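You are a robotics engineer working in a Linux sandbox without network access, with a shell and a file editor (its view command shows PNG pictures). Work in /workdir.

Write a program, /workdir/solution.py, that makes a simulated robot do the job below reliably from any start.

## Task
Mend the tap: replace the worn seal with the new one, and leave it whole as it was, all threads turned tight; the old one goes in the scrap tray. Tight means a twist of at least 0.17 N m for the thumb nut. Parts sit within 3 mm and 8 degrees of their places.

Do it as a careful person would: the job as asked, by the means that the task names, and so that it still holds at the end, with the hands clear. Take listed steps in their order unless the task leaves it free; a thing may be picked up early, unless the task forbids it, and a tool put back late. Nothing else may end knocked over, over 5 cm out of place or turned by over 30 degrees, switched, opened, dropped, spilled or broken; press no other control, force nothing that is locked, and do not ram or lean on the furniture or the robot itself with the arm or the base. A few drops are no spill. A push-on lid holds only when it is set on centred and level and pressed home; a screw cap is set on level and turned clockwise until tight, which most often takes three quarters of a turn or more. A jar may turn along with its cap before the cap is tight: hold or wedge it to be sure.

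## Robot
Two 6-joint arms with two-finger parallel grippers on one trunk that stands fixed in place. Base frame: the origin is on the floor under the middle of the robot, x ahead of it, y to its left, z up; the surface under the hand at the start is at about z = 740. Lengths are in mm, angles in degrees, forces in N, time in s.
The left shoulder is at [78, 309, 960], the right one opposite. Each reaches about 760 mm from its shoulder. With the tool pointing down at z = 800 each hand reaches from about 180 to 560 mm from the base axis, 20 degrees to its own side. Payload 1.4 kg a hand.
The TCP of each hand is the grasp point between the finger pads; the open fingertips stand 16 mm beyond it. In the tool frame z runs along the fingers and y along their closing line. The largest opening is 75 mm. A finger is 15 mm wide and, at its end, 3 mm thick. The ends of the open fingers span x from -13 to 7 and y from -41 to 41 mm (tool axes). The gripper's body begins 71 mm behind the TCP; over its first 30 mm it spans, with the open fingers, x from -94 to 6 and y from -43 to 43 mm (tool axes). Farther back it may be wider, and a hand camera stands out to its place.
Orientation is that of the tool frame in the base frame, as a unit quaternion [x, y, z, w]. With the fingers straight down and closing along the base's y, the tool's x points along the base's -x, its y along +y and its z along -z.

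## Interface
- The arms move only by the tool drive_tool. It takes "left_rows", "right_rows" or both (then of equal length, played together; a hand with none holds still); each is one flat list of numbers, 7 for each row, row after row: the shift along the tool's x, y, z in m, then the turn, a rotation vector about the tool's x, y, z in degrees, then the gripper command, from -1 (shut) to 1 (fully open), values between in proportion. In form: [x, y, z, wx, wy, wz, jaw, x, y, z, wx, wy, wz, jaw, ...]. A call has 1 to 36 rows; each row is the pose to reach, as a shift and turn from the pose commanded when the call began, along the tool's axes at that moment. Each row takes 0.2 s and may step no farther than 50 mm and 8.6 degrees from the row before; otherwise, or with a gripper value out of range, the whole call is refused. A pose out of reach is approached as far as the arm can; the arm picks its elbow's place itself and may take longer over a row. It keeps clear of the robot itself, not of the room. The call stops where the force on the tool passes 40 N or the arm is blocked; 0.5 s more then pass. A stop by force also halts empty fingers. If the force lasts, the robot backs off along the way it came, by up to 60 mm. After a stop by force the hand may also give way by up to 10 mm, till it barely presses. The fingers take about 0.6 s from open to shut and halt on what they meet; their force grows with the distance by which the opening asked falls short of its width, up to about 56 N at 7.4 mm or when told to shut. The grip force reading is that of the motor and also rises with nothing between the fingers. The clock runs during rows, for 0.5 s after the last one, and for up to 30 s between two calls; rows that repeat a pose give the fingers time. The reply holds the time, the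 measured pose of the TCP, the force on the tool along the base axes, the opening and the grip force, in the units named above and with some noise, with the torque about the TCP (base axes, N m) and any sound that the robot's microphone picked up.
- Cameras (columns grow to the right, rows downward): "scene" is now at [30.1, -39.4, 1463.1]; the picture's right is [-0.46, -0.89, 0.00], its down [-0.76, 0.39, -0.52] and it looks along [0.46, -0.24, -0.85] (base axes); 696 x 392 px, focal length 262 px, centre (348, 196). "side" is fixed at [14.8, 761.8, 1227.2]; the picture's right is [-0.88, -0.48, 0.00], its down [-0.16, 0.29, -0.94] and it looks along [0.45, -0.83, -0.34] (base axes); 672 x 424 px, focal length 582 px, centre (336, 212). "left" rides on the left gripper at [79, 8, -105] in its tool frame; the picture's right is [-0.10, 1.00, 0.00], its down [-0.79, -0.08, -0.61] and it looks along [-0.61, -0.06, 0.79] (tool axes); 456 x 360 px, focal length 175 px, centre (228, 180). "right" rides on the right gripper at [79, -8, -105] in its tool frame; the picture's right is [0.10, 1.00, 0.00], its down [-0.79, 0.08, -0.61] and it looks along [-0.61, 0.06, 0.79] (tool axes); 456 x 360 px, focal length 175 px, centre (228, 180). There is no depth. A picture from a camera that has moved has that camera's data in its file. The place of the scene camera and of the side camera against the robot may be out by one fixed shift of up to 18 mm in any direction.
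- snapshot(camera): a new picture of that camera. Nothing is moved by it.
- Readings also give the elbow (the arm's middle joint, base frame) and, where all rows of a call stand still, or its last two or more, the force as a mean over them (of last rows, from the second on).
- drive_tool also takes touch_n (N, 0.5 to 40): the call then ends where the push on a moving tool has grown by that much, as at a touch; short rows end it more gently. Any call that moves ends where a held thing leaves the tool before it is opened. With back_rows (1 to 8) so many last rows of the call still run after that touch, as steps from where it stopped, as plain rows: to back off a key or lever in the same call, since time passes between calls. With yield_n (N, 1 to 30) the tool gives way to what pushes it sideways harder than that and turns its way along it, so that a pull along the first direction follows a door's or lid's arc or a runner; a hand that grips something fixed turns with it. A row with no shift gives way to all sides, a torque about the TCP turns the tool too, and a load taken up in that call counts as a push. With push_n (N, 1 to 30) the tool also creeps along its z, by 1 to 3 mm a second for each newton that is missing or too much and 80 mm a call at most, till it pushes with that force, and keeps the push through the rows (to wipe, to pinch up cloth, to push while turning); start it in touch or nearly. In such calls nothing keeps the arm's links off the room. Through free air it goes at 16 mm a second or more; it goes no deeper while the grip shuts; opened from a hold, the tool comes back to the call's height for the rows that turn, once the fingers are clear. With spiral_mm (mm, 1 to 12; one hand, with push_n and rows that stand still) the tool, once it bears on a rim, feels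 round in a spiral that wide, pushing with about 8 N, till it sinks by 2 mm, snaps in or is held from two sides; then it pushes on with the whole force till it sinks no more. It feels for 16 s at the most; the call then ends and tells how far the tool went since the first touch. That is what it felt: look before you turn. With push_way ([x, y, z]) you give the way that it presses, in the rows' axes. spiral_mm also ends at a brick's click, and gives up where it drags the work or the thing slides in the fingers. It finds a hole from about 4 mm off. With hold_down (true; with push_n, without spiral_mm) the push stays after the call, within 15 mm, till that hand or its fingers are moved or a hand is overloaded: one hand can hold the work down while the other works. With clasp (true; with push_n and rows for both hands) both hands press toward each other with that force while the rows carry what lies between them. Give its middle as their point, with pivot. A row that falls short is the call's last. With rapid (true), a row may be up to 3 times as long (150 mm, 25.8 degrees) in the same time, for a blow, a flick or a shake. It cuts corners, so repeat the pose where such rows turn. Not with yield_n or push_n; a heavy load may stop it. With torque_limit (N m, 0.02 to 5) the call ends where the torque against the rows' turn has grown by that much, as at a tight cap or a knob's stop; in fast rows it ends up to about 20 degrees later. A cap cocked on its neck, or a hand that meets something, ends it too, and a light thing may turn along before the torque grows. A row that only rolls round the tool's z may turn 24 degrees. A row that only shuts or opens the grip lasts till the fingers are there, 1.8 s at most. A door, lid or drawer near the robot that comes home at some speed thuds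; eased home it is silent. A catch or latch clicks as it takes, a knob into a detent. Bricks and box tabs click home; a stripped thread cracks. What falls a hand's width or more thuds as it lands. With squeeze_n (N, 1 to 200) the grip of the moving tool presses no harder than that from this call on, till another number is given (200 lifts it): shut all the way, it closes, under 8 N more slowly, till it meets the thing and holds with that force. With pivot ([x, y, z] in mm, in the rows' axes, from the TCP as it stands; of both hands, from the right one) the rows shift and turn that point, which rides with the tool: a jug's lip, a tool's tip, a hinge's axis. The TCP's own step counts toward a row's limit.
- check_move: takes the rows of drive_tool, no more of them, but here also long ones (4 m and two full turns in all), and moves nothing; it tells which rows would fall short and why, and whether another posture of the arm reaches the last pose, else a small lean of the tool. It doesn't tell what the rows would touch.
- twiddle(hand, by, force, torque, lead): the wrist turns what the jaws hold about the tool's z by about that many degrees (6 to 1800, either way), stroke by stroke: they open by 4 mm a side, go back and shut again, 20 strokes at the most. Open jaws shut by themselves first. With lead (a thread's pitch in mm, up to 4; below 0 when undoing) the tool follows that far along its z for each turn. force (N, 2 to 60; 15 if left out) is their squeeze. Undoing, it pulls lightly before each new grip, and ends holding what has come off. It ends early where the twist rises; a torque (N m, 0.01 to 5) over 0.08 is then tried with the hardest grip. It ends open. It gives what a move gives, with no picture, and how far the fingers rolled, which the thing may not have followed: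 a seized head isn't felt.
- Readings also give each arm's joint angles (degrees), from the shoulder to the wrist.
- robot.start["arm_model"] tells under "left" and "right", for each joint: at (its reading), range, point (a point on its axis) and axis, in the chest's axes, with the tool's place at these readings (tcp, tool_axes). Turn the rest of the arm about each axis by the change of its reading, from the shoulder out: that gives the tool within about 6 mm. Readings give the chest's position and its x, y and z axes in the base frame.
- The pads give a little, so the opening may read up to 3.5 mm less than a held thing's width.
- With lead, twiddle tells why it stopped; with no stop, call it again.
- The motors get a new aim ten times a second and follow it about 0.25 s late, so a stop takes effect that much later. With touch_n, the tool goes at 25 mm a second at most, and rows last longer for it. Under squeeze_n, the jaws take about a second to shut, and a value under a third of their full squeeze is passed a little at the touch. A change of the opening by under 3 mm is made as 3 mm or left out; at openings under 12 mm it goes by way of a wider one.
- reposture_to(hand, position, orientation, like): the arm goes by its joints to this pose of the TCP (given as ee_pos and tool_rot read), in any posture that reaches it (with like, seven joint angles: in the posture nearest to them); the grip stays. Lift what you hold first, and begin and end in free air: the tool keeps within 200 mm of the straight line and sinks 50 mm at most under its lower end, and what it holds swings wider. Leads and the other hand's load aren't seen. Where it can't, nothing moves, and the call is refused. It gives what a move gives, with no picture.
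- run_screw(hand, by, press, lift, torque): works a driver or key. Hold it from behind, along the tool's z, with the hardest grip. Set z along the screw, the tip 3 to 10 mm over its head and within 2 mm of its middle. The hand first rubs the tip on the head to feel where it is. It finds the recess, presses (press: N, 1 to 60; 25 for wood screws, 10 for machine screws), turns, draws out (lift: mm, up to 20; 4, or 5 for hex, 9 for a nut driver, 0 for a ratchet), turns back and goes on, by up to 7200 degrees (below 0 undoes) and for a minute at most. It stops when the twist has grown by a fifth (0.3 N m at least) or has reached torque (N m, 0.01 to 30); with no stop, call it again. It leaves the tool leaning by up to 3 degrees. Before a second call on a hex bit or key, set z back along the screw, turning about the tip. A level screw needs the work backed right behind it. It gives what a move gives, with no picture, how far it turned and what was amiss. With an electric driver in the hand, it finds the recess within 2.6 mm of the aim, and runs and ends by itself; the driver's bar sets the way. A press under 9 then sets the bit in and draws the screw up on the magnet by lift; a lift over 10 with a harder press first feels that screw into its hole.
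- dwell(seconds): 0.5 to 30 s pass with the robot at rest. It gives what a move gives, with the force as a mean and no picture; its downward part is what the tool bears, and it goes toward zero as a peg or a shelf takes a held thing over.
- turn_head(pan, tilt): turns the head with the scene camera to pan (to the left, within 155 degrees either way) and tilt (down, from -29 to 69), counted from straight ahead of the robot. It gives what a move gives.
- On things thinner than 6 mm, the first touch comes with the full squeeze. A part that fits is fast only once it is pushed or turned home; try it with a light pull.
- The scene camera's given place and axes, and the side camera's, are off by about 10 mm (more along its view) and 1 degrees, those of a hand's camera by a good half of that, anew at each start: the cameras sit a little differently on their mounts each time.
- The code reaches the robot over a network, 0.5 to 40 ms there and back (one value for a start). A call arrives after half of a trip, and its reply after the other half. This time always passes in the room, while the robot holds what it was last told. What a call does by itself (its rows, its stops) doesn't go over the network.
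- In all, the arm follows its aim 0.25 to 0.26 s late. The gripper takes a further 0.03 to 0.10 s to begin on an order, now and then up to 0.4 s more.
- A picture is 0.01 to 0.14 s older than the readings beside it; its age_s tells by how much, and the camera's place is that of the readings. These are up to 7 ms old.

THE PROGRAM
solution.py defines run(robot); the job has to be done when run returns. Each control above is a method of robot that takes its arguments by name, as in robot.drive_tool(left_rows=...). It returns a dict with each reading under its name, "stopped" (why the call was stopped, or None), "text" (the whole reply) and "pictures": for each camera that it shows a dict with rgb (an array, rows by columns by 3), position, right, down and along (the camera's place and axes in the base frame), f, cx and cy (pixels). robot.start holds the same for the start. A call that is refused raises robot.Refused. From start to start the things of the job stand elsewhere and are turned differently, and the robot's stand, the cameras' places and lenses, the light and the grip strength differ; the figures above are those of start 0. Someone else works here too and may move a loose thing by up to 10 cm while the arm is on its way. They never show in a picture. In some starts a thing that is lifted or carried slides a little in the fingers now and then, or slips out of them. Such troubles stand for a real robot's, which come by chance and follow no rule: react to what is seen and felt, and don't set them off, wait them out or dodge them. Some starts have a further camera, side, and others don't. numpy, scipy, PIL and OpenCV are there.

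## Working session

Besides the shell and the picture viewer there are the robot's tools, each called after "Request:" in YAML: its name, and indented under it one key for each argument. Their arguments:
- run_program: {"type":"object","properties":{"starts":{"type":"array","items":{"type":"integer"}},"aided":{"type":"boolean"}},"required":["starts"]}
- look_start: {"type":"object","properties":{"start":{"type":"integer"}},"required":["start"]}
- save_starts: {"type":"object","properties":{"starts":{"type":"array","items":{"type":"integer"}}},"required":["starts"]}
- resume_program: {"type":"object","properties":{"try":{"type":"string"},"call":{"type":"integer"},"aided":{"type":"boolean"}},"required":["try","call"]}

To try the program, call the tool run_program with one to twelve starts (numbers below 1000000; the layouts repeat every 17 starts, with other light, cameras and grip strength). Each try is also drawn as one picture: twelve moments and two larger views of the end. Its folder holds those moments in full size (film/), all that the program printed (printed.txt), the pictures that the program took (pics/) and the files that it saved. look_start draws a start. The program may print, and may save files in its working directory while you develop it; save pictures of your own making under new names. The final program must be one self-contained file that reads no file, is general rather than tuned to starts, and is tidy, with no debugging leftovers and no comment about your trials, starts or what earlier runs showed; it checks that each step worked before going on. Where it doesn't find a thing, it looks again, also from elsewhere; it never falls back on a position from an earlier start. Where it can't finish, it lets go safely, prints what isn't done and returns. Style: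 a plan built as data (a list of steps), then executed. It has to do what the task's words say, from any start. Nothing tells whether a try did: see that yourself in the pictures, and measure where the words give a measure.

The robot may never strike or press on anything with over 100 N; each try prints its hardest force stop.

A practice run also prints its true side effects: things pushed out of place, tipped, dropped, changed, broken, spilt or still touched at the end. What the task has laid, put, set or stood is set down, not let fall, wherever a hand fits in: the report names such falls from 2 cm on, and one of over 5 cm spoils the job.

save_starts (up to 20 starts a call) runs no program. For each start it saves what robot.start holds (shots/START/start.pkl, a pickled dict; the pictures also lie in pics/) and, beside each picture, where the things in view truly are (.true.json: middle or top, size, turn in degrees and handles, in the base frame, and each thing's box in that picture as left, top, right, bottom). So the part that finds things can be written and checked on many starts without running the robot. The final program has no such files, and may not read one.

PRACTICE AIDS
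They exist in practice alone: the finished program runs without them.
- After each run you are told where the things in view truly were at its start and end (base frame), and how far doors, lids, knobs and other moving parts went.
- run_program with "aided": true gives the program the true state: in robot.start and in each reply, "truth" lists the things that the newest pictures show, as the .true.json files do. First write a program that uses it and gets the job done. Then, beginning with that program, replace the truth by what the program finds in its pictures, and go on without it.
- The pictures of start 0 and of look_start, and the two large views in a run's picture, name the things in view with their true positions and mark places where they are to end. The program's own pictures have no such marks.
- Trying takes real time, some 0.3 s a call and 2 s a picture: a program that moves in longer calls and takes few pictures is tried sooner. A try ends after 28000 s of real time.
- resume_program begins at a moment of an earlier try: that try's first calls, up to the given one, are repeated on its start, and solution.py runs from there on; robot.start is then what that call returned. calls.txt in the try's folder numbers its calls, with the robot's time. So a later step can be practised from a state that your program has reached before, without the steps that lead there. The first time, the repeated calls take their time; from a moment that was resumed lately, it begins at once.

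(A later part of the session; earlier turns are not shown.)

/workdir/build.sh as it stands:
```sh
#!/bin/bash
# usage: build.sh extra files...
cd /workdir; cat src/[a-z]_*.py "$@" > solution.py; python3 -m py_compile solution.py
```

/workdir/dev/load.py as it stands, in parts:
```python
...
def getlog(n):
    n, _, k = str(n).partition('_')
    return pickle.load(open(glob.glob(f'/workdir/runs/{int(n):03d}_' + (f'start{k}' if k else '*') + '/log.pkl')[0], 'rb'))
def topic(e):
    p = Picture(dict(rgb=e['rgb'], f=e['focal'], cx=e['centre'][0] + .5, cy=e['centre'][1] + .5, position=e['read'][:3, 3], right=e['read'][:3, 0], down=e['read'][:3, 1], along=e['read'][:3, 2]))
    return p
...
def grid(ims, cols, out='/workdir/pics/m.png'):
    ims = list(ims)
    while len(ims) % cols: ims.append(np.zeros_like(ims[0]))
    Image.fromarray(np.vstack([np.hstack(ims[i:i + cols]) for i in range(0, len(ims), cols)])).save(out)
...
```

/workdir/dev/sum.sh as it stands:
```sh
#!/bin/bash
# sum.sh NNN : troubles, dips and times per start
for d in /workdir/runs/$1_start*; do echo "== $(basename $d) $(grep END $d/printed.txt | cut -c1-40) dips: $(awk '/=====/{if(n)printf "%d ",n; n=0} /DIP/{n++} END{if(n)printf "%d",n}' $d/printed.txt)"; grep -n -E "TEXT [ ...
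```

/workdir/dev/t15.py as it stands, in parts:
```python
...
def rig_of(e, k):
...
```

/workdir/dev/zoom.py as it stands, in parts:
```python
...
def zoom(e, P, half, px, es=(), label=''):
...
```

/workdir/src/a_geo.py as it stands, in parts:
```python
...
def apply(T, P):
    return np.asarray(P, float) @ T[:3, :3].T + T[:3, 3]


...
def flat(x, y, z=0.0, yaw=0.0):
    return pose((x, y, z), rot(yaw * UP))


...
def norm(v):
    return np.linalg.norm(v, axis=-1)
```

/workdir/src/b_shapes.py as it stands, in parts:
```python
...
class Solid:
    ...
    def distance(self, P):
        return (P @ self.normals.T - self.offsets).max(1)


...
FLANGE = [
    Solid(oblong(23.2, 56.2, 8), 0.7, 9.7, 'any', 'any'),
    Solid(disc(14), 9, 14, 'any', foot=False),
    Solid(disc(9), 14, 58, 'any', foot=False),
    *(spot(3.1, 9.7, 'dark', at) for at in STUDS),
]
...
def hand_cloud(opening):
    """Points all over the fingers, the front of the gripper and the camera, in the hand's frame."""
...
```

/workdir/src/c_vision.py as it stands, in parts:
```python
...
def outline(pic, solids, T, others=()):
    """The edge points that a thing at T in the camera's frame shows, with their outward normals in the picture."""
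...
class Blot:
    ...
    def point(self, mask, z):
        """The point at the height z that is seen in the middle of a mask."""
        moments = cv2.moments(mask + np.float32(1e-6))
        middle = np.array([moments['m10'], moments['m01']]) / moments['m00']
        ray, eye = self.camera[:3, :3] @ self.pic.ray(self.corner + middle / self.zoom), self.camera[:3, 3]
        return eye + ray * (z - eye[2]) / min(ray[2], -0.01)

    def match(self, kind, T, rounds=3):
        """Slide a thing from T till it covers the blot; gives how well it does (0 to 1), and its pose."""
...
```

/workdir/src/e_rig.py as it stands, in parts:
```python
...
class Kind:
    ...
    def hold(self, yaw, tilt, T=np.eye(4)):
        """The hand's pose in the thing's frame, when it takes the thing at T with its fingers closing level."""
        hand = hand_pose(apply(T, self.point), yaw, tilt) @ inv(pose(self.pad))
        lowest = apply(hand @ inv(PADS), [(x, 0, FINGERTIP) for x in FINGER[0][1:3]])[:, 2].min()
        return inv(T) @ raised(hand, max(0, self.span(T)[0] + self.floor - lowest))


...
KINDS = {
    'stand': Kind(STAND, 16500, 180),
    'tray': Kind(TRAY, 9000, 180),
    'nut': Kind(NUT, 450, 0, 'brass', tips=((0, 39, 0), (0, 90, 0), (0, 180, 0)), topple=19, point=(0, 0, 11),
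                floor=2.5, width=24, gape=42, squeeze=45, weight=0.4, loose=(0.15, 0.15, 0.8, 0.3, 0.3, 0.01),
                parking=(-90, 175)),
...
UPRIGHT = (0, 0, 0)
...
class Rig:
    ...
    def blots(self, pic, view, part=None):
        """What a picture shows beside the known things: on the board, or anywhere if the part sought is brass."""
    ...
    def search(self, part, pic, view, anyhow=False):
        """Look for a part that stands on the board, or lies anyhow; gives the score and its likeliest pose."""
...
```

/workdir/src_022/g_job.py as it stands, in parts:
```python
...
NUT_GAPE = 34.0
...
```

```bash
cd /workdir/dev; cat load.py; cat show.py; cat zoom.py; cat t11.py; (cd /workdir; ./build.sh dev/hooks.py); time python3 t15.py; ./sum.sh 022
```

```text
import glob, pickle, sys, os
exec(''.join(open(f).read() for f in sorted(glob.glob('/workdir/src/[a-z]_*.py'))))
from PIL import Image
np.set_printoptions(suppress=True, linewidth=200, precision=2)
def getlog(n):
    n, _, k = str(n).partition('_')
    return pickle.load(open(glob.glob(f'/workdir/runs/{int(n):03d}_' + (f'start{k}' if k else '*') + '/log.pkl')[0], 'rb'))
def topic(e):
    p = Picture(dict(rgb=e['rgb'], f=e['focal'], cx=e['centre'][0] + .5, cy=e['centre'][1] + .5, position=e['read'][:3, 3], right=e['read'][:3, 0], down=e['read'][:3, 1], along=e['read'][:3, 2]))
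    return p
def draw(pic, es, scale=3, crop=None, label='', flip=True, gain=1.0):
    im = cv2.resize(np.clip(pic.rgb * gain, 0, 255).astype(np.uint8), None, fx=scale, fy=scale, interpolation=cv2.INTER_CUBIC)
    for e, col in zip(es, [(255, 0, 255), (0, 255, 255), (255, 255, 0), (255, 128, 0), (0, 0, 255)] * 3):
        for u in e['uv']:
            x, y = np.rint((u + .5) * scale - .5).astype(int); k = 2 if scale > 2 else 1; im[max(y, 0):y + k, max(x, 0):x + k] = col
    if crop: im = im[crop[1] * scale:crop[3] * scale, crop[0] * scale:crop[2] * scale]
    im = np.ascontiguousarray(im[::-1, ::-1] if flip else im)
    cv2.putText(im, label, (4, 14), cv2.FONT_HERSHEY_SIMPLEX, 0.5, (255, 255, 0), 1)
    return im
def grid(ims, cols, out='/workdir/pics/m.png'):
    ims = list(ims)
    while len(ims) % cols: ims.append(np.zeros_like(ims[0]))
    Image.fromarray(np.vstack([np.hstack(ims[i:i + cols]) for i in range(0, len(ims), cols)])).save(out)
def solids_of(k): return KINDS['nut' if 'nut' in k else k].solids
def overlay(e):
    pic = topic(e); v = e['view']
    G = [(BOARD, v)] + [(solids_of(k), v @ T) for k, T in e['parts'].items() if T is not None] + [(fingers(o), v @ T) for T, o in e['hands'].values()]
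    return [outline(pic, g[0], g[1], [h for h in G if h is not g]) for g in G]
# show.py run cols scale crop overlay(0/1) idx...
from load import *
log = getlog(sys.argv[1]); cols = int(sys.argv[2]); scale = int(sys.argv[3]); crop = tuple(map(int, sys.argv[4].split(','))); ov = int(sys.argv[5])
if len(sys.argv) == 6: print([(i, e['n'], e['tag']) for i, e in enumerate(log)])
else: grid([draw(topic(e), overlay(e) if ov else [], scale, crop, f"{i} n{e['n']} {e['tag']}", flip=e['side'] != 'scene') for i in map(int, sys.argv[6:]) for e in [log[i]]], cols)
# zoom.py run cols px halfwidth_mm x,y,z overlay idx...
from load import *
def zoom(e, P, half, px, es=(), label=''):
    pic = topic(e); C = apply(e['view'], P); uv = pic.project(C); r = half * pic.focal / C[2]; k = px / (2 * r)
    M = np.array([[-k, 0, px / 2 + k * uv[0]], [0, -k, px / 2 + k * uv[1]]])
    im = cv2.warpAffine(pic.rgb, M, (px, px), flags=cv2.INTER_CUBIC)
    for ed, col in zip(es, [(255, 0, 255), (0, 255, 255), (255, 255, 0), (255, 128, 0), (0, 0, 255)] * 3):
        for u in ed['uv']:
            x, y = np.rint(M @ np.r_[u, 1]).astype(int)
            if 0 <= x < px and 0 <= y < px: im[y:y + 2, x:x + 2] = col
    cv2.putText(im, label, (4, 14), cv2.FONT_HERSHEY_SIMPLEX, 0.5, (255, 255, 0), 1)
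    return im
if __name__ == '__main__':
    log = getlog(sys.argv[1]); cols, px, half = map(int, sys.argv[2:5]); ov = int(sys.argv[6])
    def at(e): return e['parts'][sys.argv[5]][:3, 3] + (0, 0, 8) if sys.argv[5] in e['parts'] else np.array(sys.argv[5].split(','), float)
    grid([zoom(e, at(e), half, px, overlay(e) if ov else [], f"{i} n{e['n']} {e['tag']}") for i in map(int, sys.argv[7:]) for e in [log[i]]], cols)
from load import *
import time
class R:
    def __init__(s, start): s.start = start
for f in sorted(glob.glob('/workdir/runs/01[6-9]*/log.pkl') + glob.glob('/workdir/runs/02*/log.pkl')):
    k = int(f.split('start')[1].split('/')[0]); log = pickle.load(open(f, 'rb'))
    if not log or log[0]['side'] != 'scene': continue
    m = Mender(R(pickle.load(open(f'/workdir/shots/{k % 17}/start.pkl', 'rb')))); e = log[0]; pic, view = topic(e), e['view']
    b = pic.read @ view; m.state[12:16] = *b[:3, 3], yaw_of(b)
    for a in m.arms: a.q = a.joints(inv(m.board) @ m.resting(a))
    t0 = time.time(); out = []
    for n in ('stand', 'tray', 'new seal'):
        T, sc = m.search(m.parts[n], pic, view); out.append((n, T is not None and np.r_[T[:2, 3], yaw_of(T)].round(1).tolist(), round(float(sc), 2)))
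        m.find(m.parts[n], pic, view)
    print(f.split('/')[3], out, round(time.time() - t0))
22_44 109 right blots [(array([  16., -216.]), 538), (array([-43., -97.]), 509), (array([ 80., 175.]), 534)] 
     0:0.73@[-43. -98.   8.] 39:0.69@[-45. -99.  10.] 90:0.69@[-44. -97.  12.] 180:0.75@[-41. -93.   8.] 1.1s
22_44 111 right blots [(array([  12., -212.]), 246), (array([-43., -97.]), 513), (array([ 84., 195.]), 1105)] 
     0:0.68@[-43. -98.   8.] 39:0.72@[-44. -98.  10.] 90:0.69@[-44. -96.  12.] 180:0.70@[-40. -93.   8.] 1.1s
22_44 110 scene blots [(array([  58., -278.]), 169), (array([ -45., -100.]), 509), (array([-249.,   65.]), 5546), (array([-252., -365.]), 2872), (array([-260., -173.]), 296)] 
     0:0.77@[-47. -98.   8.] 39:0.77@[ -46. -101.   10.] 90:0.76@[-51. -99.  12.] 180:0.71@[ -43. -100.    8.] 1.0s
20_33 25 right blots [(array([-226.,   15.]), 171), (array([  74., -155.]), 570)] 
     0:0.77@[  70. -157.    8.] 39:0.75@[  69. -157.   10.] 90:0.76@[  66. -160.   12.] 180:0.79@[  75. -155.    8.] 0.8s
20_33 28 scene blots [(array([  72., -155.]), 486), (array([-137.,  -98.]), 243), (array([-234.,  164.]), 351), (array([-238., -323.]), 1602)] 
     0:0.82@[  71. -155.    8.] 39:0.77@[  71. -156.   10.] 90:0.75@[  66. -155.   12.] 180:0.75@[  73. -155.    8.] 1.0s
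20_33 29 left blots [(array([   8., -211.]), 152), (array([  73., -156.]), 447)] 
     0:0.76@[  71. -153.    8.] 39:0.70@[  69. -152.   10.] 90:0.72@[  72. -151.   12.] 180:0.74@[  74. -157.    8.] 0.7s
20_33 30 left blots [(array([  12., -211.]), 140), (array([  73., -156.]), 437)] 
     0:0.74@[  71. -153.    8.] 39:0.73@[  68. -152.   10.] 90:0.69@[  68. -153.   12.] 180:0.74@[  74. -157.    8.] 0.7s
22_43 128 right blots [(array([ -88., -176.]), 434)] 
     0:0.92@[ -92. -178.    8.] 39:0.72@[ -97. -183.   10.] 90:0.66@[ -95. -184.   12.] 180:0.68@[ -84. -172.    8.] 0.5s
22_43 129 right blots [(array([ -49., -280.]), 243), (array([ -88., -175.]), 398)] 
     0:0.92@[ -92. -178.    8.] 39:0.61@[ -95. -182.   10.] 90:0.55@[ -97. -185.   12.] 180:0.64@[ -82. -172.    8.] 0.6s
22_35 89 left blots [(array([-58., 134.]), 592), (array([ -23., -200.]), 160)] 
     0:0.89@[-62. 134.   8.] 39:0.70@[-64. 135.  10.] 90:0.73@[-62. 134.  12.] 180:0.72@[-56. 133.   8.] 0.8s
22_35 90 left blots [(array([-59., 133.]), 584), (array([  -7., -201.]), 293)] 
     0:0.90@[-62. 134.   8.] 39:0.71@[-62. 135.  10.] 90:0.72@[-66. 134.  12.] 180:0.65@[-56. 132.   8.] 0.8s
22_46 105 right blots [(array([-226., -144.]), 380), (array([ -48., -262.]), 164), (array([ -89., -180.]), 526)] 
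     0:0.92@[ -92. -182.    8.] 39:0.72@[ -93. -183.   10.] 90:0.74@[ -94. -186.   12.] 180:0.76@[ -88. -179.    8.] 1.0s
22_46 106 right blots [(array([ -34., -235.]), 155), (array([ -89., -181.]), 529)] 
     0:0.91@[ -92. -182.    8.] 39:0.74@[ -94. -184.   10.] 90:0.70@[ -95. -186.   12.] 180:0.75@[ -88. -179.    8.] 0.7s
22_50 90 left blots [(array([-86., 179.]), 702), (array([  30., -217.]), 185)] 
     0:0.72@[-90. 181.   8.] 39:0.69@[-91. 179.  10.] 90:0.68@[-95. 181.  12.] 180:0.62@[-85. 179.   8.] 0.6s
22_50 91 left blots [(array([-85., 177.]), 740), (array([-52., 105.]), 191), (array([  31., -220.]), 186), (array([  96., -250.]), 195)] 
     0:0.71@[-90. 180.   8.] 39:0.63@[-90. 181.  10.] 90:0.65@[-95. 181.  12.] 180:0.56@[-83. 178.   8.] 1.3s
22_41 93 left blots [(array([-83., 182.]), 563), (array([  -8., -212.]), 532)] 
     0:0.86@[-86. 183.   8.] 39:0.74@[-86. 184.  10.] 90:0.76@[-89. 187.  12.] 180:0.75@[-80. 181.   8.] 0.6s
22_41 94 left blots [(array([-83., 182.]), 556), (array([  -1., -214.]), 594)] 
     0:0.90@[-86. 183.   8.] 39:0.73@[-87. 182.  10.] 90:0.75@[-89. 186.  12.] 180:0.74@[-81. 180.   8.] 0.6s
== 022_start34 [500 813s] END real 1569 dips: 6
345:mount new seal: the right hand was stopped: stopped in row 3 (right hand): the arm was blocked (hand on something outside); th
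443:mount new seal: the right hand was stopped: stopped in row 4 (right hand): the arm was blocked; the commanded pose is now the 
549:mount new seal: the right hand was stopped: stopped in row 4 (right hand): the arm was blocked (hand on something outside); th
645:mount new seal: the right hand was stopped: stopped in row 4 (right hand): the arm was blocked (hand on something outside); th
740:mount new seal: the right hand was stopped: stopped in row 3 (right hand): the arm was blocked (hand on something outside); th
== 022_start35 [732 1277s] END real 2389 dips: 1 3 2 1 8 
== 022_start36 [533 852s] END real 1599 dips: 5
368:mount new seal: the left hand was stopped: stopped in row 7 (left hand): the arm was blocked; the commanded pose is now the me
481:mount new seal: the right hand was stopped: stopped in row 3 (right hand): the arm was blocked (hand on something outside); th
577:mount new seal: the right hand was stopped: stopped in row 3 (right hand): the arm was blocked; the commanded pose is now the 
675:mount new seal: the right hand was stopped: stopped in row 3 (right hand): the arm was blocked (hand on something outside); th
769:mount new seal: the right hand was stopped: stopped in row 3 (right hand): the arm was blocked; the commanded pose is now the 
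== 022_start37 [665 1220s] END real 2360 dips: 3 1 1 1 3 
336:mount new seal: the left hand was stopped: stopped in row 4 (left hand): the arm was blocked; the commanded pose is now the me
437:mount new seal: the left hand was stopped: stopped in row 4 (left hand): the arm was blocked; the commanded pose is now the me
== 022_start38 [581 1100s] END real 2127 dips: 1 4 1 1 1 
== 022_start41 [641 1179s] END real 2203 dips: 1 7 1 1 2 
== 022_start42 [530 877s] END real 1563 dips: 5
387:mount new seal: the left hand was stopped: stopped in row 3 (left hand): the arm was blocked; the commanded pose is now the me
492:mount new seal: the left hand was stopped: stopped in row 3 (left hand): the arm was blocked; the commanded pose is now the me
587:mount new seal: the left hand was stopped: stopped in row 4 (left hand): the arm was blocked; the commanded pose is now the me
679:mount new seal: the left hand was stopped: stopped in row 4 (left hand): the arm was blocked; the commanded pose is now the me
771:mount new seal: the left hand was stopped: stopped in row 6 (left hand): the force on the tool passed its limit at 40 N (the r
== 022_start43 [1223 1803s] END real 3327 dips: 1 1 1 1 38
309:scrap worn seal: the fingers missed the worn seal
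410:mount new seal: the new seal does not come free
487:mount body: the body is not where it was
530:mount body: the body is nowhere to be seen
572:mount body: the body is nowhere to be seen
895:screw right nut: the right nut does not go on
1062:screw right nut: the right nut does not go on
1247:screw right nut: the right nut does not go on
1406:SystemError: too long
== 022_start44 [588 1031s] END real 1857 dips: 1 3 3 1 
193:unscrew right nut: the right hand was stopped: stopped in row 7 (right hand): the held thing left the tool; the commanded pose
616:screw right nut: the right nut is not where it was
628:screw right nut: the right nut is not where it was
640:screw right nut: the right nut is not where it was
652:screw right nut: the right nut is not where it was
664:screw right nut: the right nut is not where it was
== 022_start45 [593 1134s] END real 2278 dips: 1 2 1 1 3 
== 022_start46 [688 1188s] END real 2212 dips: 1 4 1 4 8 
== 022_start50 [711 1240s] END real 2494 dips: 1 1 5 1 8 
45:unscrew left nut: the left nut is not where it was
real	0m14.552s
user	0m14.415s
sys	0m0.357s
```

```bash
cd /workdir/dev; cat > t17.py <<'EOF'
from t15 import *
from zoom import zoom
ims = []
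for run, name, i in (('22_44', 'right nut', 109), ('22_44', 'right nut', 111), ('20_33', 'right nut', 25), ('22_50', 'left nut', 90)):
    e = getlog(run)[i]; m = rig_of(e, int(run[3:])); p = m.parts[name]; pic, view = topic(e), e['view']
    kind = p.kind; tips = kind.tips; L = sys.modules['load']; row = []
    print([t for t in e['truth'] if t['name'] == 'thumb nut'], [t['centre'] for t in e['truth'] if t['name'] == 'green parts board'])
    for tip in (UPRIGHT, tips[0], tips[2]):
        L.UPRIGHT = tip; kind.tips = (); s, T = m.search(p, pic, view, True)
        c = apply(T, (0, 0, 8))
        if not row:
            c0 = c; row.append(zoom(e, c0, 26, 260, [], f'{run} {i}'))
            b = min(m.blots(pic, view, p), key=lambda b: norm(b.point(b.filled, 8) - c))
            row.append(cv2.resize(np.uint8(np.dstack([b.filled, b.filled, b.telling])[::-1, ::-1] * 255), (260, 260)))
        row.append(zoom(e, c0, 26, 260, [outline(pic, p.solids, view @ T)], f'{norm(tip):.0f} {s:.2f} {b.match(kind, T, 0)[0]:.2f}'))
    kind.tips = tips; L.UPRIGHT = (0, 0, 0); ims += row
grid(ims, 5)
EOF
python3 t17.py
```

```text
[{'name': 'thumb nut', 'centre': [520.0, 97.0, 853.0], 'size': [25.0, 25.0, 16.0], 'yaw': -114.0, 'tilt': 0, 'foot_top_z': [845.0, 861.0]}, {'name': 'thumb nut', 'centre': [476.0, -49.0, 762.0], 'size': [25.0, 25.0, 16.0], 'yaw': -7.0, 'tilt': 39, 'foot_top_z': [746.0, 779.0]}] [[522.0, 50.0, 746.0]]
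[{'name': 'thumb nut', 'centre': [520.0, 97.0, 853.0], 'size': [25.0, 25.0, 16.0], 'yaw': -114.0, 'tilt': 0, 'foot_top_z': [845.0, 861.0]}, {'name': 'thumb nut', 'centre': [476.0, -49.0, 762.0], 'size': [25.0, 25.0, 16.0], 'yaw': -7.0, 'tilt': 39, 'foot_top_z': [746.0, 779.0]}] [[522.0, 50.0, 746.0]]
[{'name': 'thumb nut', 'centre': [330.0, 279.0, 760.0], 'size': [25.0, 25.0, 16.0], 'yaw': -110.0, 'tilt': 0, 'foot_top_z': [752.0, 768.0]}, {'name': 'thumb nut', 'centre': [495.0, -55.0, 760.0], 'size': [25.0, 25.0, 16.0], 'yaw': 160.0, 'tilt': 180, 'foot_top_z': [752.0, 768.0]}] [[422.0, 100.0, 746.0]]
[{'name': 'thumb nut', 'centre': [331.0, 281.0, 760.0], 'size': [25.0, 25.0, 16.0], 'yaw': -30.0, 'tilt': 0, 'foot_top_z': [752.0, 768.0]}, {'name': 'thumb nut', 'centre': [333.0, -79.0, 760.0], 'size': [25.0, 25.0, 16.0], 'yaw': -37.0, 'tilt': 0, 'foot_top_z': [752.0, 768.0]}] [[422.0, 100.0, 746.0]]
```

View /workdir/pics/m.png

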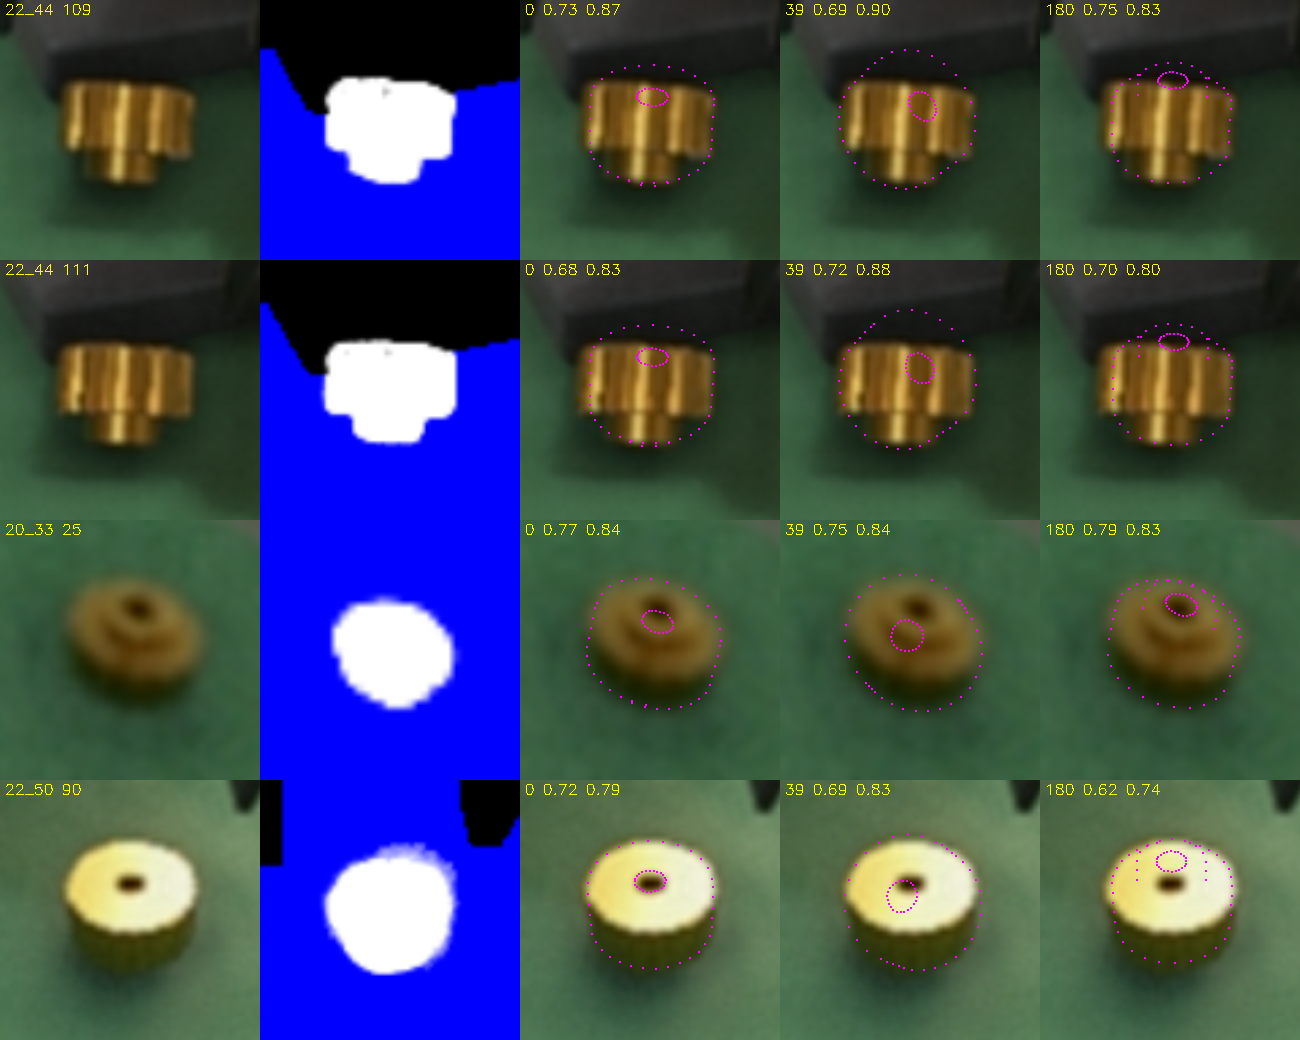

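```bash
cd /workdir/dev; cat moved.py; python3 moved.py 022; python3 moved.py 020; cat > t18.py <<'EOF'
from load import *
# clearance of the open hand to the nozzle over a stroke
k = KINDS['nut']; cloud = hand_cloud(NUT_GAPE)
for z in (93, 99):
  for tilt in (18, 20, 22, 26, 30):
    out = []
    for yaw in (-90, -82, -75, -60, -45, -30, -15, 0, 8, 15):
        P = apply(flat(0, 46, z - 84, yaw) @ k.hold(0, tilt), cloud)
        out.append(min(s.distance(P).min() for s in FLANGE[1:3]))
    print(z, tilt, np.round(out, 1))
EOF
python3 t18.py; sed -n 150,200p /workdir/runs/022_start44/printed.txt | cut -c1-220
```

```text
# moved.py NNN : parts believed to rest on the board whose true place differs by over 12 mm
from load import *
TRUE = {'left nut': 'thumb nut', 'right nut': 'thumb nut', 'flange': 'nozzle flange', 'body': 'valve body', 'stand': 'tap stand', 'tray': 'scrap tray'}
MID = {'body': (-5.5, -16, 17), 'flange': (0, 0, 29), 'stand': (0, 0, 52), 'tray': (0, 0, 14)}
for f in sorted(glob.glob(f'/workdir/runs/{sys.argv[1]}_*/log.pkl')):
    log = pickle.load(open(f, 'rb')); b = None; last = {}; told = set()
    for i, e in enumerate(log):
        tr = e['truth'] or []
        b = next((np.array(t['centre']) + (0, 0, 6) for t in tr if t['name'] == 'green parts board'), b)
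        for k, T in e['parts'].items():
            c = [t for t in tr if t['name'] == TRUE.get(k, k)]
            if not c or b is None or T[2, 3] > 5 or ('nut' in k and len(c) < 2): continue
            t = min(c, key=lambda t: norm(np.array(t['centre']) - b - apply(T, MID.get(k, (0, 0, 7)))))
            d = np.array(t['centre']) - b - apply(T, MID.get(k, (0, 0, 7)))
            if norm(d) > 12 and k not in told: told.add(k); print(f.split('/')[3], k, 'look', i, 'n', e['n'], e['tag'], 'by', d.round(0), 'tilt', t['tilt'], 'last right at', last.get(k))
            if norm(d) < 12: last[k] = (i, e['n'], e['tag']); told.discard(k)
022_start34 left nut look 49 n 261 mount new seal by [71. 13.  1.] tilt 0 last right at (48, 258, 'scrap worn seal')
022_start42 new seal look 7 n 16 cal by [67. -9. -1.] tilt 0 last right at (6, 14, 'survey None')
022_start43 body look 59 n 361 mount new seal by [ 62. -17.  -0.] tilt 0 last right at (58, 357, 'scrap worn seal')
022_start50 left nut look 13 n 54 unscrew left nut by [ -2. 232.  90.] tilt 0 last right at None
020_start17 right nut look 24 n 111 unscrew right nut by [-11. 226.  90.] tilt 0 last right at None
020_start17 worn seal look 67 n 291 scrap worn seal by [-12. -18.  -2.] tilt 0 last right at (66, 289, 'scrap worn seal')
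020_start17 worn seal look 81 n 326 scrap worn seal by [-1. 29. -2.] tilt 0 last right at (80, 324, 'scrap worn seal')
020_start18 body look 53 n 244 mount new seal by [-43.  45.  -0.] tilt 0 last right at (52, 240, 'scrap worn seal')
020_start24 right nut look 23 n 97 unscrew right nut by [  5. 230.  90.] tilt 0 last right at None
020_start33 right nut look 27 n 138 unscrew right nut by [164.  22.   1.] tilt 180 last right at None
93 18 [17.5 17.4 14.7 10.6  4.6  2.9  5.   5.2  4.4  3.3]
93 20 [18.8 18.5 16.4 12.1  5.9  3.6  5.3  5.4  4.2  3.1]
93 22 [20.2 19.4 18.  13.4  7.2  4.4  5.8  5.5  4.2  3.1]
93 26 [23.5 21.1 20.4 16.4 10.   5.6  6.5  5.4  4.5  3.3]
93 30 [25.6 22.8 21.1 17.2 12.7  7.3  6.6  6.3  5.1  3.1]
99 18 [20.9 17.8 15.7 11.4  5.9  4.4  6.7  6.4  5.8  4.8]
99 20 [22.3 19.  17.2 12.8  7.   5.2  6.9  6.5  6.   4.8]
99 22 [23.8 20.6 18.7 14.2  8.2  5.9  7.3  6.9  6.2  5. ]
99 26 [25.5 22.9 21.4 16.8 10.7  7.1  8.2  7.7  6.1  4.7]
99 30 [26.1 23.8 21.9 18.6 12.9  8.4  8.1  8.1  6.1  4.9]
[140 306s]    stroke [ 0.4 -1.5 -0.3 -0.8 -0.3  0.4] 23.4 52.4 Tz -0.1 z 95.9 yaw 75
[141 309s]    back [ 0.6  0.5  0.4 -0.   0.1  0.1] 34.6 0.0 Tz 0.09 z 96.2 yaw -15
[142 312s]    stroke [ 0.7 -0.9  0.6 -0.4 -0.4  0.3] 23.4 52.1 Tz -0.12 z 96.2 yaw 75
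[143 315s]    back [ 0.4 -0.   0.1 -0.   0.1 -0.1] 34.2 0.2 Tz 0.06 z 96.4 yaw -15
[144 318s]    stroke [ 0.5 -0.9  0.3 -0.3 -0.5  0.2] 23.4 52.5 Tz -0.11 z 96.4 yaw 75
[145 321s]    back [-1.3 -1.2 -0.1 -0.2 -0.1  0. ] 34.2 0.1 Tz 0.08 z 96.7 yaw -15
[146 324s]    stroke [ 0.3 -2.1  0.7 -0.8 -0.1  0.1] 23.4 52.3 Tz -0.12 z 96.7 yaw 75
[147 327s]    back [ 0.2  0.2 -0.2  0.2  0.2 -0. ] 34.6 0.1 Tz 0.06 z 96.9 yaw -15
[148 327s] look#22 r jump [-0.4 -0.3 -0.6] [(0.97, 39), (0.86, 221)] stand [-1.3 -0.4  0.7]
[148 327s]    right nut [ -0.7 -46.5  96.9] [0.  0.  0.7] moved [ 0.  -0.1 -0.1] score 0.88 true-est [ 0.7  1.5 -0.9] yaw 179 tilt 0
[149 330s]    stroke [-0.1 -1.7 -0.3 -0.6 -0.3 -0.1] 23.4 51.8 Tz -0.07 z 96.9 yaw 75
[150 333s]    back [-0.   0.5 -0.1 -0.  -0.1 -0. ] 34.2 0.2 Tz 0.09 z 97.1 yaw -15
[151 336s]    stroke [ 0.1 -1.5 -0.1 -0.5 -0.3  0.3] 23.4 51.7 Tz -0.12 z 97.1 yaw 75
[152 339s]    back [-0.1 -0.7  0.4 -0.1 -0.1  0. ] 34.2 0.1 Tz 0.07 z 97.4 yaw -15
[153 342s]    stroke [ 0.2 -1.1  0.5 -0.6 -0.5  0.3] 23.4 52.8 Tz -0.1 z 97.4 yaw 75
[154 345s]    back [-0.1  0.1 -0.5  0.1 -0.1 -0.1] 34.2 0.0 Tz 0.09 z 97.6 yaw -15
[155 348s]    stroke [ 0.2 -1.4 -0.3 -1.  -0.2  0.5] 23.4 52.3 Tz -0.1 z 97.6 yaw 75
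[156 351s]    back [ 0.7 -0.  -0.6  0.   0.2 -0.1] 34.2 0.1 Tz 0.08 z 97.9 yaw -15
[157 354s]    stroke [ 0.4 -0.6 -0.2 -0.7 -0.2  0.4] 23.4 52.1 Tz -0.09 z 97.9 yaw 75
[158 357s]    back [-0.2 -0.8  0.4 -0.1 -0.2 -0. ] 34.2 0.1 Tz 0.02 z 98.1 yaw -15
[159 360s]    stroke [ 0.2 -1.5  0.5 -0.7 -0.3  0.5] 23.4 51.7 Tz -0.09 z 98.1 yaw 75
[160 362s]    back [-0.3  0.7 -0.3 -0.1  0.   0.2] 34.2 0.0 Tz 0.06 z 98.4 yaw -15
[161 365s]    stroke [ 0.1 -1.7  0.  -0.7 -0.3  0.1] 23.4 52.3 Tz -0.1 z 98.4 yaw 75
[162 368s]    back [ 0.2 -0.7  0.5  0.   0.  -0.2] 34.2 0.1 Tz 0.07 z 98.6 yaw -15
[163 368s] look#23 r jump [-0.4  0.1 -0.2] [(0.97, 39), (0.87, 217)] stand [-1.3 -0.3  0.8]
[163 368s]    right nut [ -0.6 -46.4  98.5] [0.  0.  0.8] moved [-0.  -0.1 -0.1] score 0.92 true-est [ 0.6  1.4 -0.5] yaw 87 tilt 0
[164 372s]    stroke [ 0.1 -0.3  1.4 -0.4 -0.5  0.5] 23.4 51.5 Tz -0.09 z 98.5 yaw 75
[165 375s]    back [-0.3  1.1 -0.   0.1  0.1  0.2] 34.2 0.1 Tz 0.05 z 98.7 yaw -15
[166 378s]    stroke [ 0.  -1.3  0.1 -0.9 -0.3  0.4] 23.4 52.1 Tz -0.13 z 98.7 yaw 75
[167 380s]    back [-0.6 -0.8 -0.1 -0.1  0.2  0.1] 34.2 0.0 Tz 0.06 z 99.0 yaw -15
[168 383s]    stroke [-0.2 -1.4  0.2 -0.7 -0.4  0.2] 23.4 51.4 Tz -0.12 z 99.0 yaw 75
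[169 385s]    move r [ -1. -48. 126.] miss [  0.1  -0.3 -12.9  -0.3   0.2   0.4] F [-14.4  -5.8 -11.8] load 0.4
[170 386s]    move r [ -1. -48. 126.] miss [  0.5  -0.1 -11.7  -0.3   0.1   0.5] F [ -4.8  -0.2 -11.4] load 2.5
[171 388s]    move r [ -1. -48. 126.] miss [  0.9  -0.4 -11.2  -0.2   0.1   0.4] F [ -6.3  -2.  -16. ] load 5.0
[172 389s]    move r [ -1. -48. 111.] miss [ 0.5 -0.   1.4  0.1 -0.  -0.2] F [13.1  7.5  1.9] load 0.0
[173 392s]    back [-0.1  0.3  0.2  0.  -0.1 -0.1] 34.2 0.1 Tz 0.08 z 99.2 yaw -15
[174 395s]    stroke [ 0.4 -1.3 -0.1 -0.3 -0.3  0.1] 23.4 52.2 Tz -0.09 z 99.2 yaw 75
[175 397s]    move r [ -0. -48. 126.] miss [ 1.4  0.2  2.9  0.2 -0.2  0. ] F [-4.5 -0.7 -3.2] load 0.4
[176 397s] look#24 r jump [-0.6  0.2 -0.5] [(1.0, 94), (0.95, 248)] stand [-1.3 -0.3  0.9]
[176 397s]    right nut [  0.1 -45.8 115.9] [0.1 0.1 0.5] moved [-0.   0.1  0.2] score 0.73 true-est [0.9 0.8 0.1] yaw 87 tilt 0
[176 397s]    right nut [  0.4 -45.2 116.2] [ 0.6 -0.   0.5] moved [0.3 0.7 0.5] score 0.82 true-est [ 0.6  0.3 -0.2] yaw 87 tilt 0
   STOPPED 177 stopped in row 7 (right hand): the held thing left the tool; the commanded pose is now the measured one
   TEXT 177 stopped in row 7 (right hand): the held thing left the tool; the commanded pose is now the measured one
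unscrew right nut: the right hand was stopped: stopped in row 7 (right hand): the held thing left the tool; the commanded pose is now the measured one
[178 402s]    move r [ -39. -115.  160.] miss [ 0.1  0.  -1.7 -0.2  0.3 -0. ] F [-1.1 -0.8 -4.5] load 0.0
[179 403s]    move l [-222.  331.  220.] miss [ 3.1  2.4  0.4  0.3 -0.1  0.6] F [-3.   0.3 -0.6] load 0.0
[180 407s]    move r [-231. -429.  220.] miss [-1.6 -1.7  0.7 -0.6  0.  -0. ] F [ 0.   1.9 -4. ] load 0.0
[182 408s] overview [529.64  49.62 750.91] [ 0.27  1.38 -0.28]
[182 408s] SEARCH right nut [-46.  -98.3  -0.1] 0.69 true-est [ 0.  -0.7  2.1] yaw 83 tilt 39
[182 408s] RECOVERED the right hand was stopped: stopped in row 7 (right hand): the held thing left the tool; the commanded pose is now the measured one
[182 408s] ===== 3 take_off flange real 870
```

```bash
cd /workdir; sed -n 300,345p runs/022_start34/printed.txt | cut -c1-260; cat runs/022_start34/calls.txt | sed -n 300,312p | cut -c1-200
```

```text
[261 519s]    new seal [-113.   171.8    0.2] [ 0. -0. -0.] moved [2.7 0.7 0.2] score 0.96 true-est [ 1.  -1.8 -0.2] yaw 171 tilt 0
[262 521s]    move r [-113.  171.   26.] miss [-0.5 -0.6 -2.2 -0.1  0.1 -0. ] F [1.2 1.8 3.4] load 0.0
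[263 521s] look#50 r jump [ 1.1 -1.  -2. ] [(0.82, 45), (1.0, 50)] stand [ 0.4 -0.1  0.1]
[263 521s]    new seal [-113.3  171.     0.2] [ 0. -0.  0.] moved [-0.3 -0.8 -0. ] score 0.89 true-est [ 1.3 -1.  -0.2] yaw 171 tilt 0
[265 524s]    settle True 2 from [ 0.9 -0.7 -4.2] to [ 0.3 -0.5 -0.6  0.1  0.1  0.4]
[266 525s]    move r [-114.  170.   20.] miss [ 1.5 -1.   4.  -0.  -0.1 -0.6] F [-0.7 -2.   2.7] load 0.0
[267 525s] look#51 r jump [-0.2  0.  -0.6] [(0.88, 49), (1.0, 51)] stand [ 0.4 -0.2  0.1]
[267 525s]    new seal [-113.3  170.6    0.3] [0. 0. 0.] moved [-0.1 -0.3  0. ] score 0.88 true-est [ 1.3 -0.6 -0.3] yaw 171 tilt 0
[270 528s]    settle True 3 from [ 0.5 -1.9  3.3] to [ 0.6  0.7  1.2  0.2  0.2 -0.3]
[272 531s]    settle True 2 from [1.5 1.9 5.1] to [-0.6 -1.1 -0.9  0.3  0.1 -0.1]
[274 533s]    grip 0 34.7 43.6 shift [0. 0. 0.]
[275 533s] look#52 r jump [ 0.2 -0.2 -0.2] [(0.67, 48), (1.0, 43)] stand [ 0.5 -0.2  0.1]
[275 533s]    new seal [-113.1  170.6    0.3] [ 0.1 -0.1 -0. ] moved [-0.1  0.3  0. ] score 0.75 true-est [ 1.2 -0.6 -0.3] yaw 171 tilt 0
[275 533s]    new seal [-113.1  170.6    0.3] [ 0.1 -0.1 -0. ] moved [-0.1  0.3  0. ] score 0.75 true-est [ 1.1 -0.6 -0.3] yaw 171 tilt 0
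[275 533s]    new seal [-113.1  170.6    0.3] [-0.3  0.2 -0. ] moved [-0.1  0.2  0. ] score 0.83 true-est [ 1.1 -0.7 -0.3] yaw 171 tilt 0
[276 535s]    move r [-114.  169.   35.] miss [-1.1 -1.6 -4.7 -0.5  0.4 -0. ] F [ 0.6  0.7 -4.1] load 0
[277 536s]    move r [-114.  169.   39.] miss [-0.6 -0.8 -1.6 -0.1  0.1 -0. ] F [ 1.6  3.1 -3.3] load 0
[278 536s] look#53 r jump [ 0.2 -0.4 -0.1] [(0.77, 53), (1.0, 56)] stand [ 0.5 -0.3  0.1]
[278 536s]    new seal [-113.6  169.3   22.5] [-0.  -0.1  0. ] moved [ 0. -0. -0.] score 0.81 true-est [ 1.6 -0.3 -0.5] yaw 171 tilt 0
[279 539s]    move r [-115.  168.  127.] miss [ 0.5  0.6 -1.5 -0.1  0.   0.1] F [ 0.3  0.2 -3.3] load 0
[280 543s]    move r [-0. -2. 77.] miss [-0.2 -3.7 -5.  -0.1  0.3 -0. ] F [1.1 0.8 1.7] load 0
[281 543s] look#54 r jump [ 3.9 -2.8  2.7] [(1.0, 92), (0.89, 366)] stand [ 0.1 -0.3  0.1]
[281 543s]    new seal [ 4.2 -6.8 60.1] [-0.1 -0.1  5.9] moved [-0.  -0.  -0.1] score 0.93 true-est [-0.1 -0.2 -0.1] yaw 177 tilt 1
[284 546s]    settle True 3 from [ 2.9 -7.2  7.5] to [-0.1 -0.1  2.4 -1.  -0.1  1.4]
[285 546s] look#55 r jump [-0.5  0.3 -0.3] [(1.0, 91), (0.89, 384)] stand [-0.1 -0.3  0.1]
[285 546s]    new seal [ 0.7  0.7 54.7] [-0.8 -0.5  7.6] moved [ 0.  0. -0.] score 0.88 true-est [0.3 0.2 0.4] yaw 178 tilt 1
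[286 548s]    settle True 1 from [-0.4  0.3  2.1] to [-0.1  0.1  2.1 -1.1 -0.3  1.9]
[287 549s]    DIP 12.2 [-1.9 -1.1 -7.1 -0.4  0.8  0. ] F [-0.3  0.3  4. ]
[288 549s] look#56 r jump [ 0.  -0.   0.3] [(1.0, 87), (0.91, 394)] stand [-0.2 -0.2  0.1]
[288 549s]    new seal [-1.  -0.7 47.8] [-1.2  0.1  8.1] moved [ 0. -0. -0.] score 0.95 true-est [-0.   0.5  0.2] yaw 179 tilt 2
[289 550s]    move r [-1. -2. 63.] miss [-0.7 -0.4  0.3 -0.3 -0.4  0.7] F [ 9.8  5.1 -0.2] load 0
[290 552s]    move r [-1. -2. 59.] miss [-0.4 -0.2  4.2 -0.2 -0.3  0.5] F [-2.  -0.9  4.4] load 0.0
[291 554s]    move r [-1. -2. 59.] miss [-0.7 -0.4  3.5 -0.2 -0.2  0.5] F [-5.1 -2.2  7.9] load -3.0
[292 555s]    move r [-1. -2. 59.] miss [-0.9 -0.7  2.9 -0.3 -0.1  0.4] F [-4.7 -3.3 10.3] load -6.0
[293 556s]    move r [-1. -2. 59.] miss [-0.6 -0.4  1.6 -0.3  0.   0.2] F [-8.1 -4.4 13.8] load -9.0
[294 557s]    move r [-1. -2. 59.] miss [-0.9 -0.7  1.  -0.4  0.1  0.2] F [-5.8 -2.5 17.2] load -12.0
[295 558s]    move r [-1. -2. 59.] miss [-1.  -1.   0.4 -0.5  0.2  0.1] F [-4.7 -1.7 20.7] load -15.0
[296 560s]    move r [-1. -2. 59.] miss [-1.1 -1.2 -0.2 -0.7  0.4  0. ] F [-4.4 -1.9 24. ] load -18.0
[297 561s]    move r [-1. -2. 59.] miss [-1.5 -1.8 -1.1 -0.8  0.6 -0.1] F [-2.4  0.3 19.7] load -21.0
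[298 562s]    move r [-1. -2. 59.] miss [-3.5 -3.3 -4.  -1.1  1.  -0.2] F [-1.2  0.5 23.8] load -24.0
[299 564s]    move r [-1. -2. 59.] miss [-4.7 -3.9 -6.9 -1.4  1.3 -0.1] F [-0.8  0.2 26.7] load -27.0
[300 566s]    move r [-1. -2. 59.] miss [-6.  -4.8 -9.6 -1.8  1.9 -0.1] F [-2.7  0.1 28.6] load -30.0
   STOPPED 301 stopped in row 3 (right hand): the arm was blocked (hand on something outside); the commanded pose is now the measured one
   TEXT 301 stops so far: 1
   TEXT 301 stopped in row 3 (right hand): the arm was blocked (hand on something outside); the commanded pose is now the measured one
mount new seal: the right hand was stopped: stopped in row 3 (right hand): the arm was blocked (hand on something outside); the commanded pose is now the measured one
300 565.7 s drive_tool
301 566.8 s drive_tool
302 571.5 s drive_tool
303 573.3 s drive_tool
304 574.8 s drive_tool
305 575.0 s snapshot
306 578.7 s drive_tool
307 578.7 s snapshot
308 580.6 s drive_tool
309 582.3 s drive_tool
310 583.1 s drive_tool
311 584.0 s drive_tool
312 585.3 s drive_tool
```

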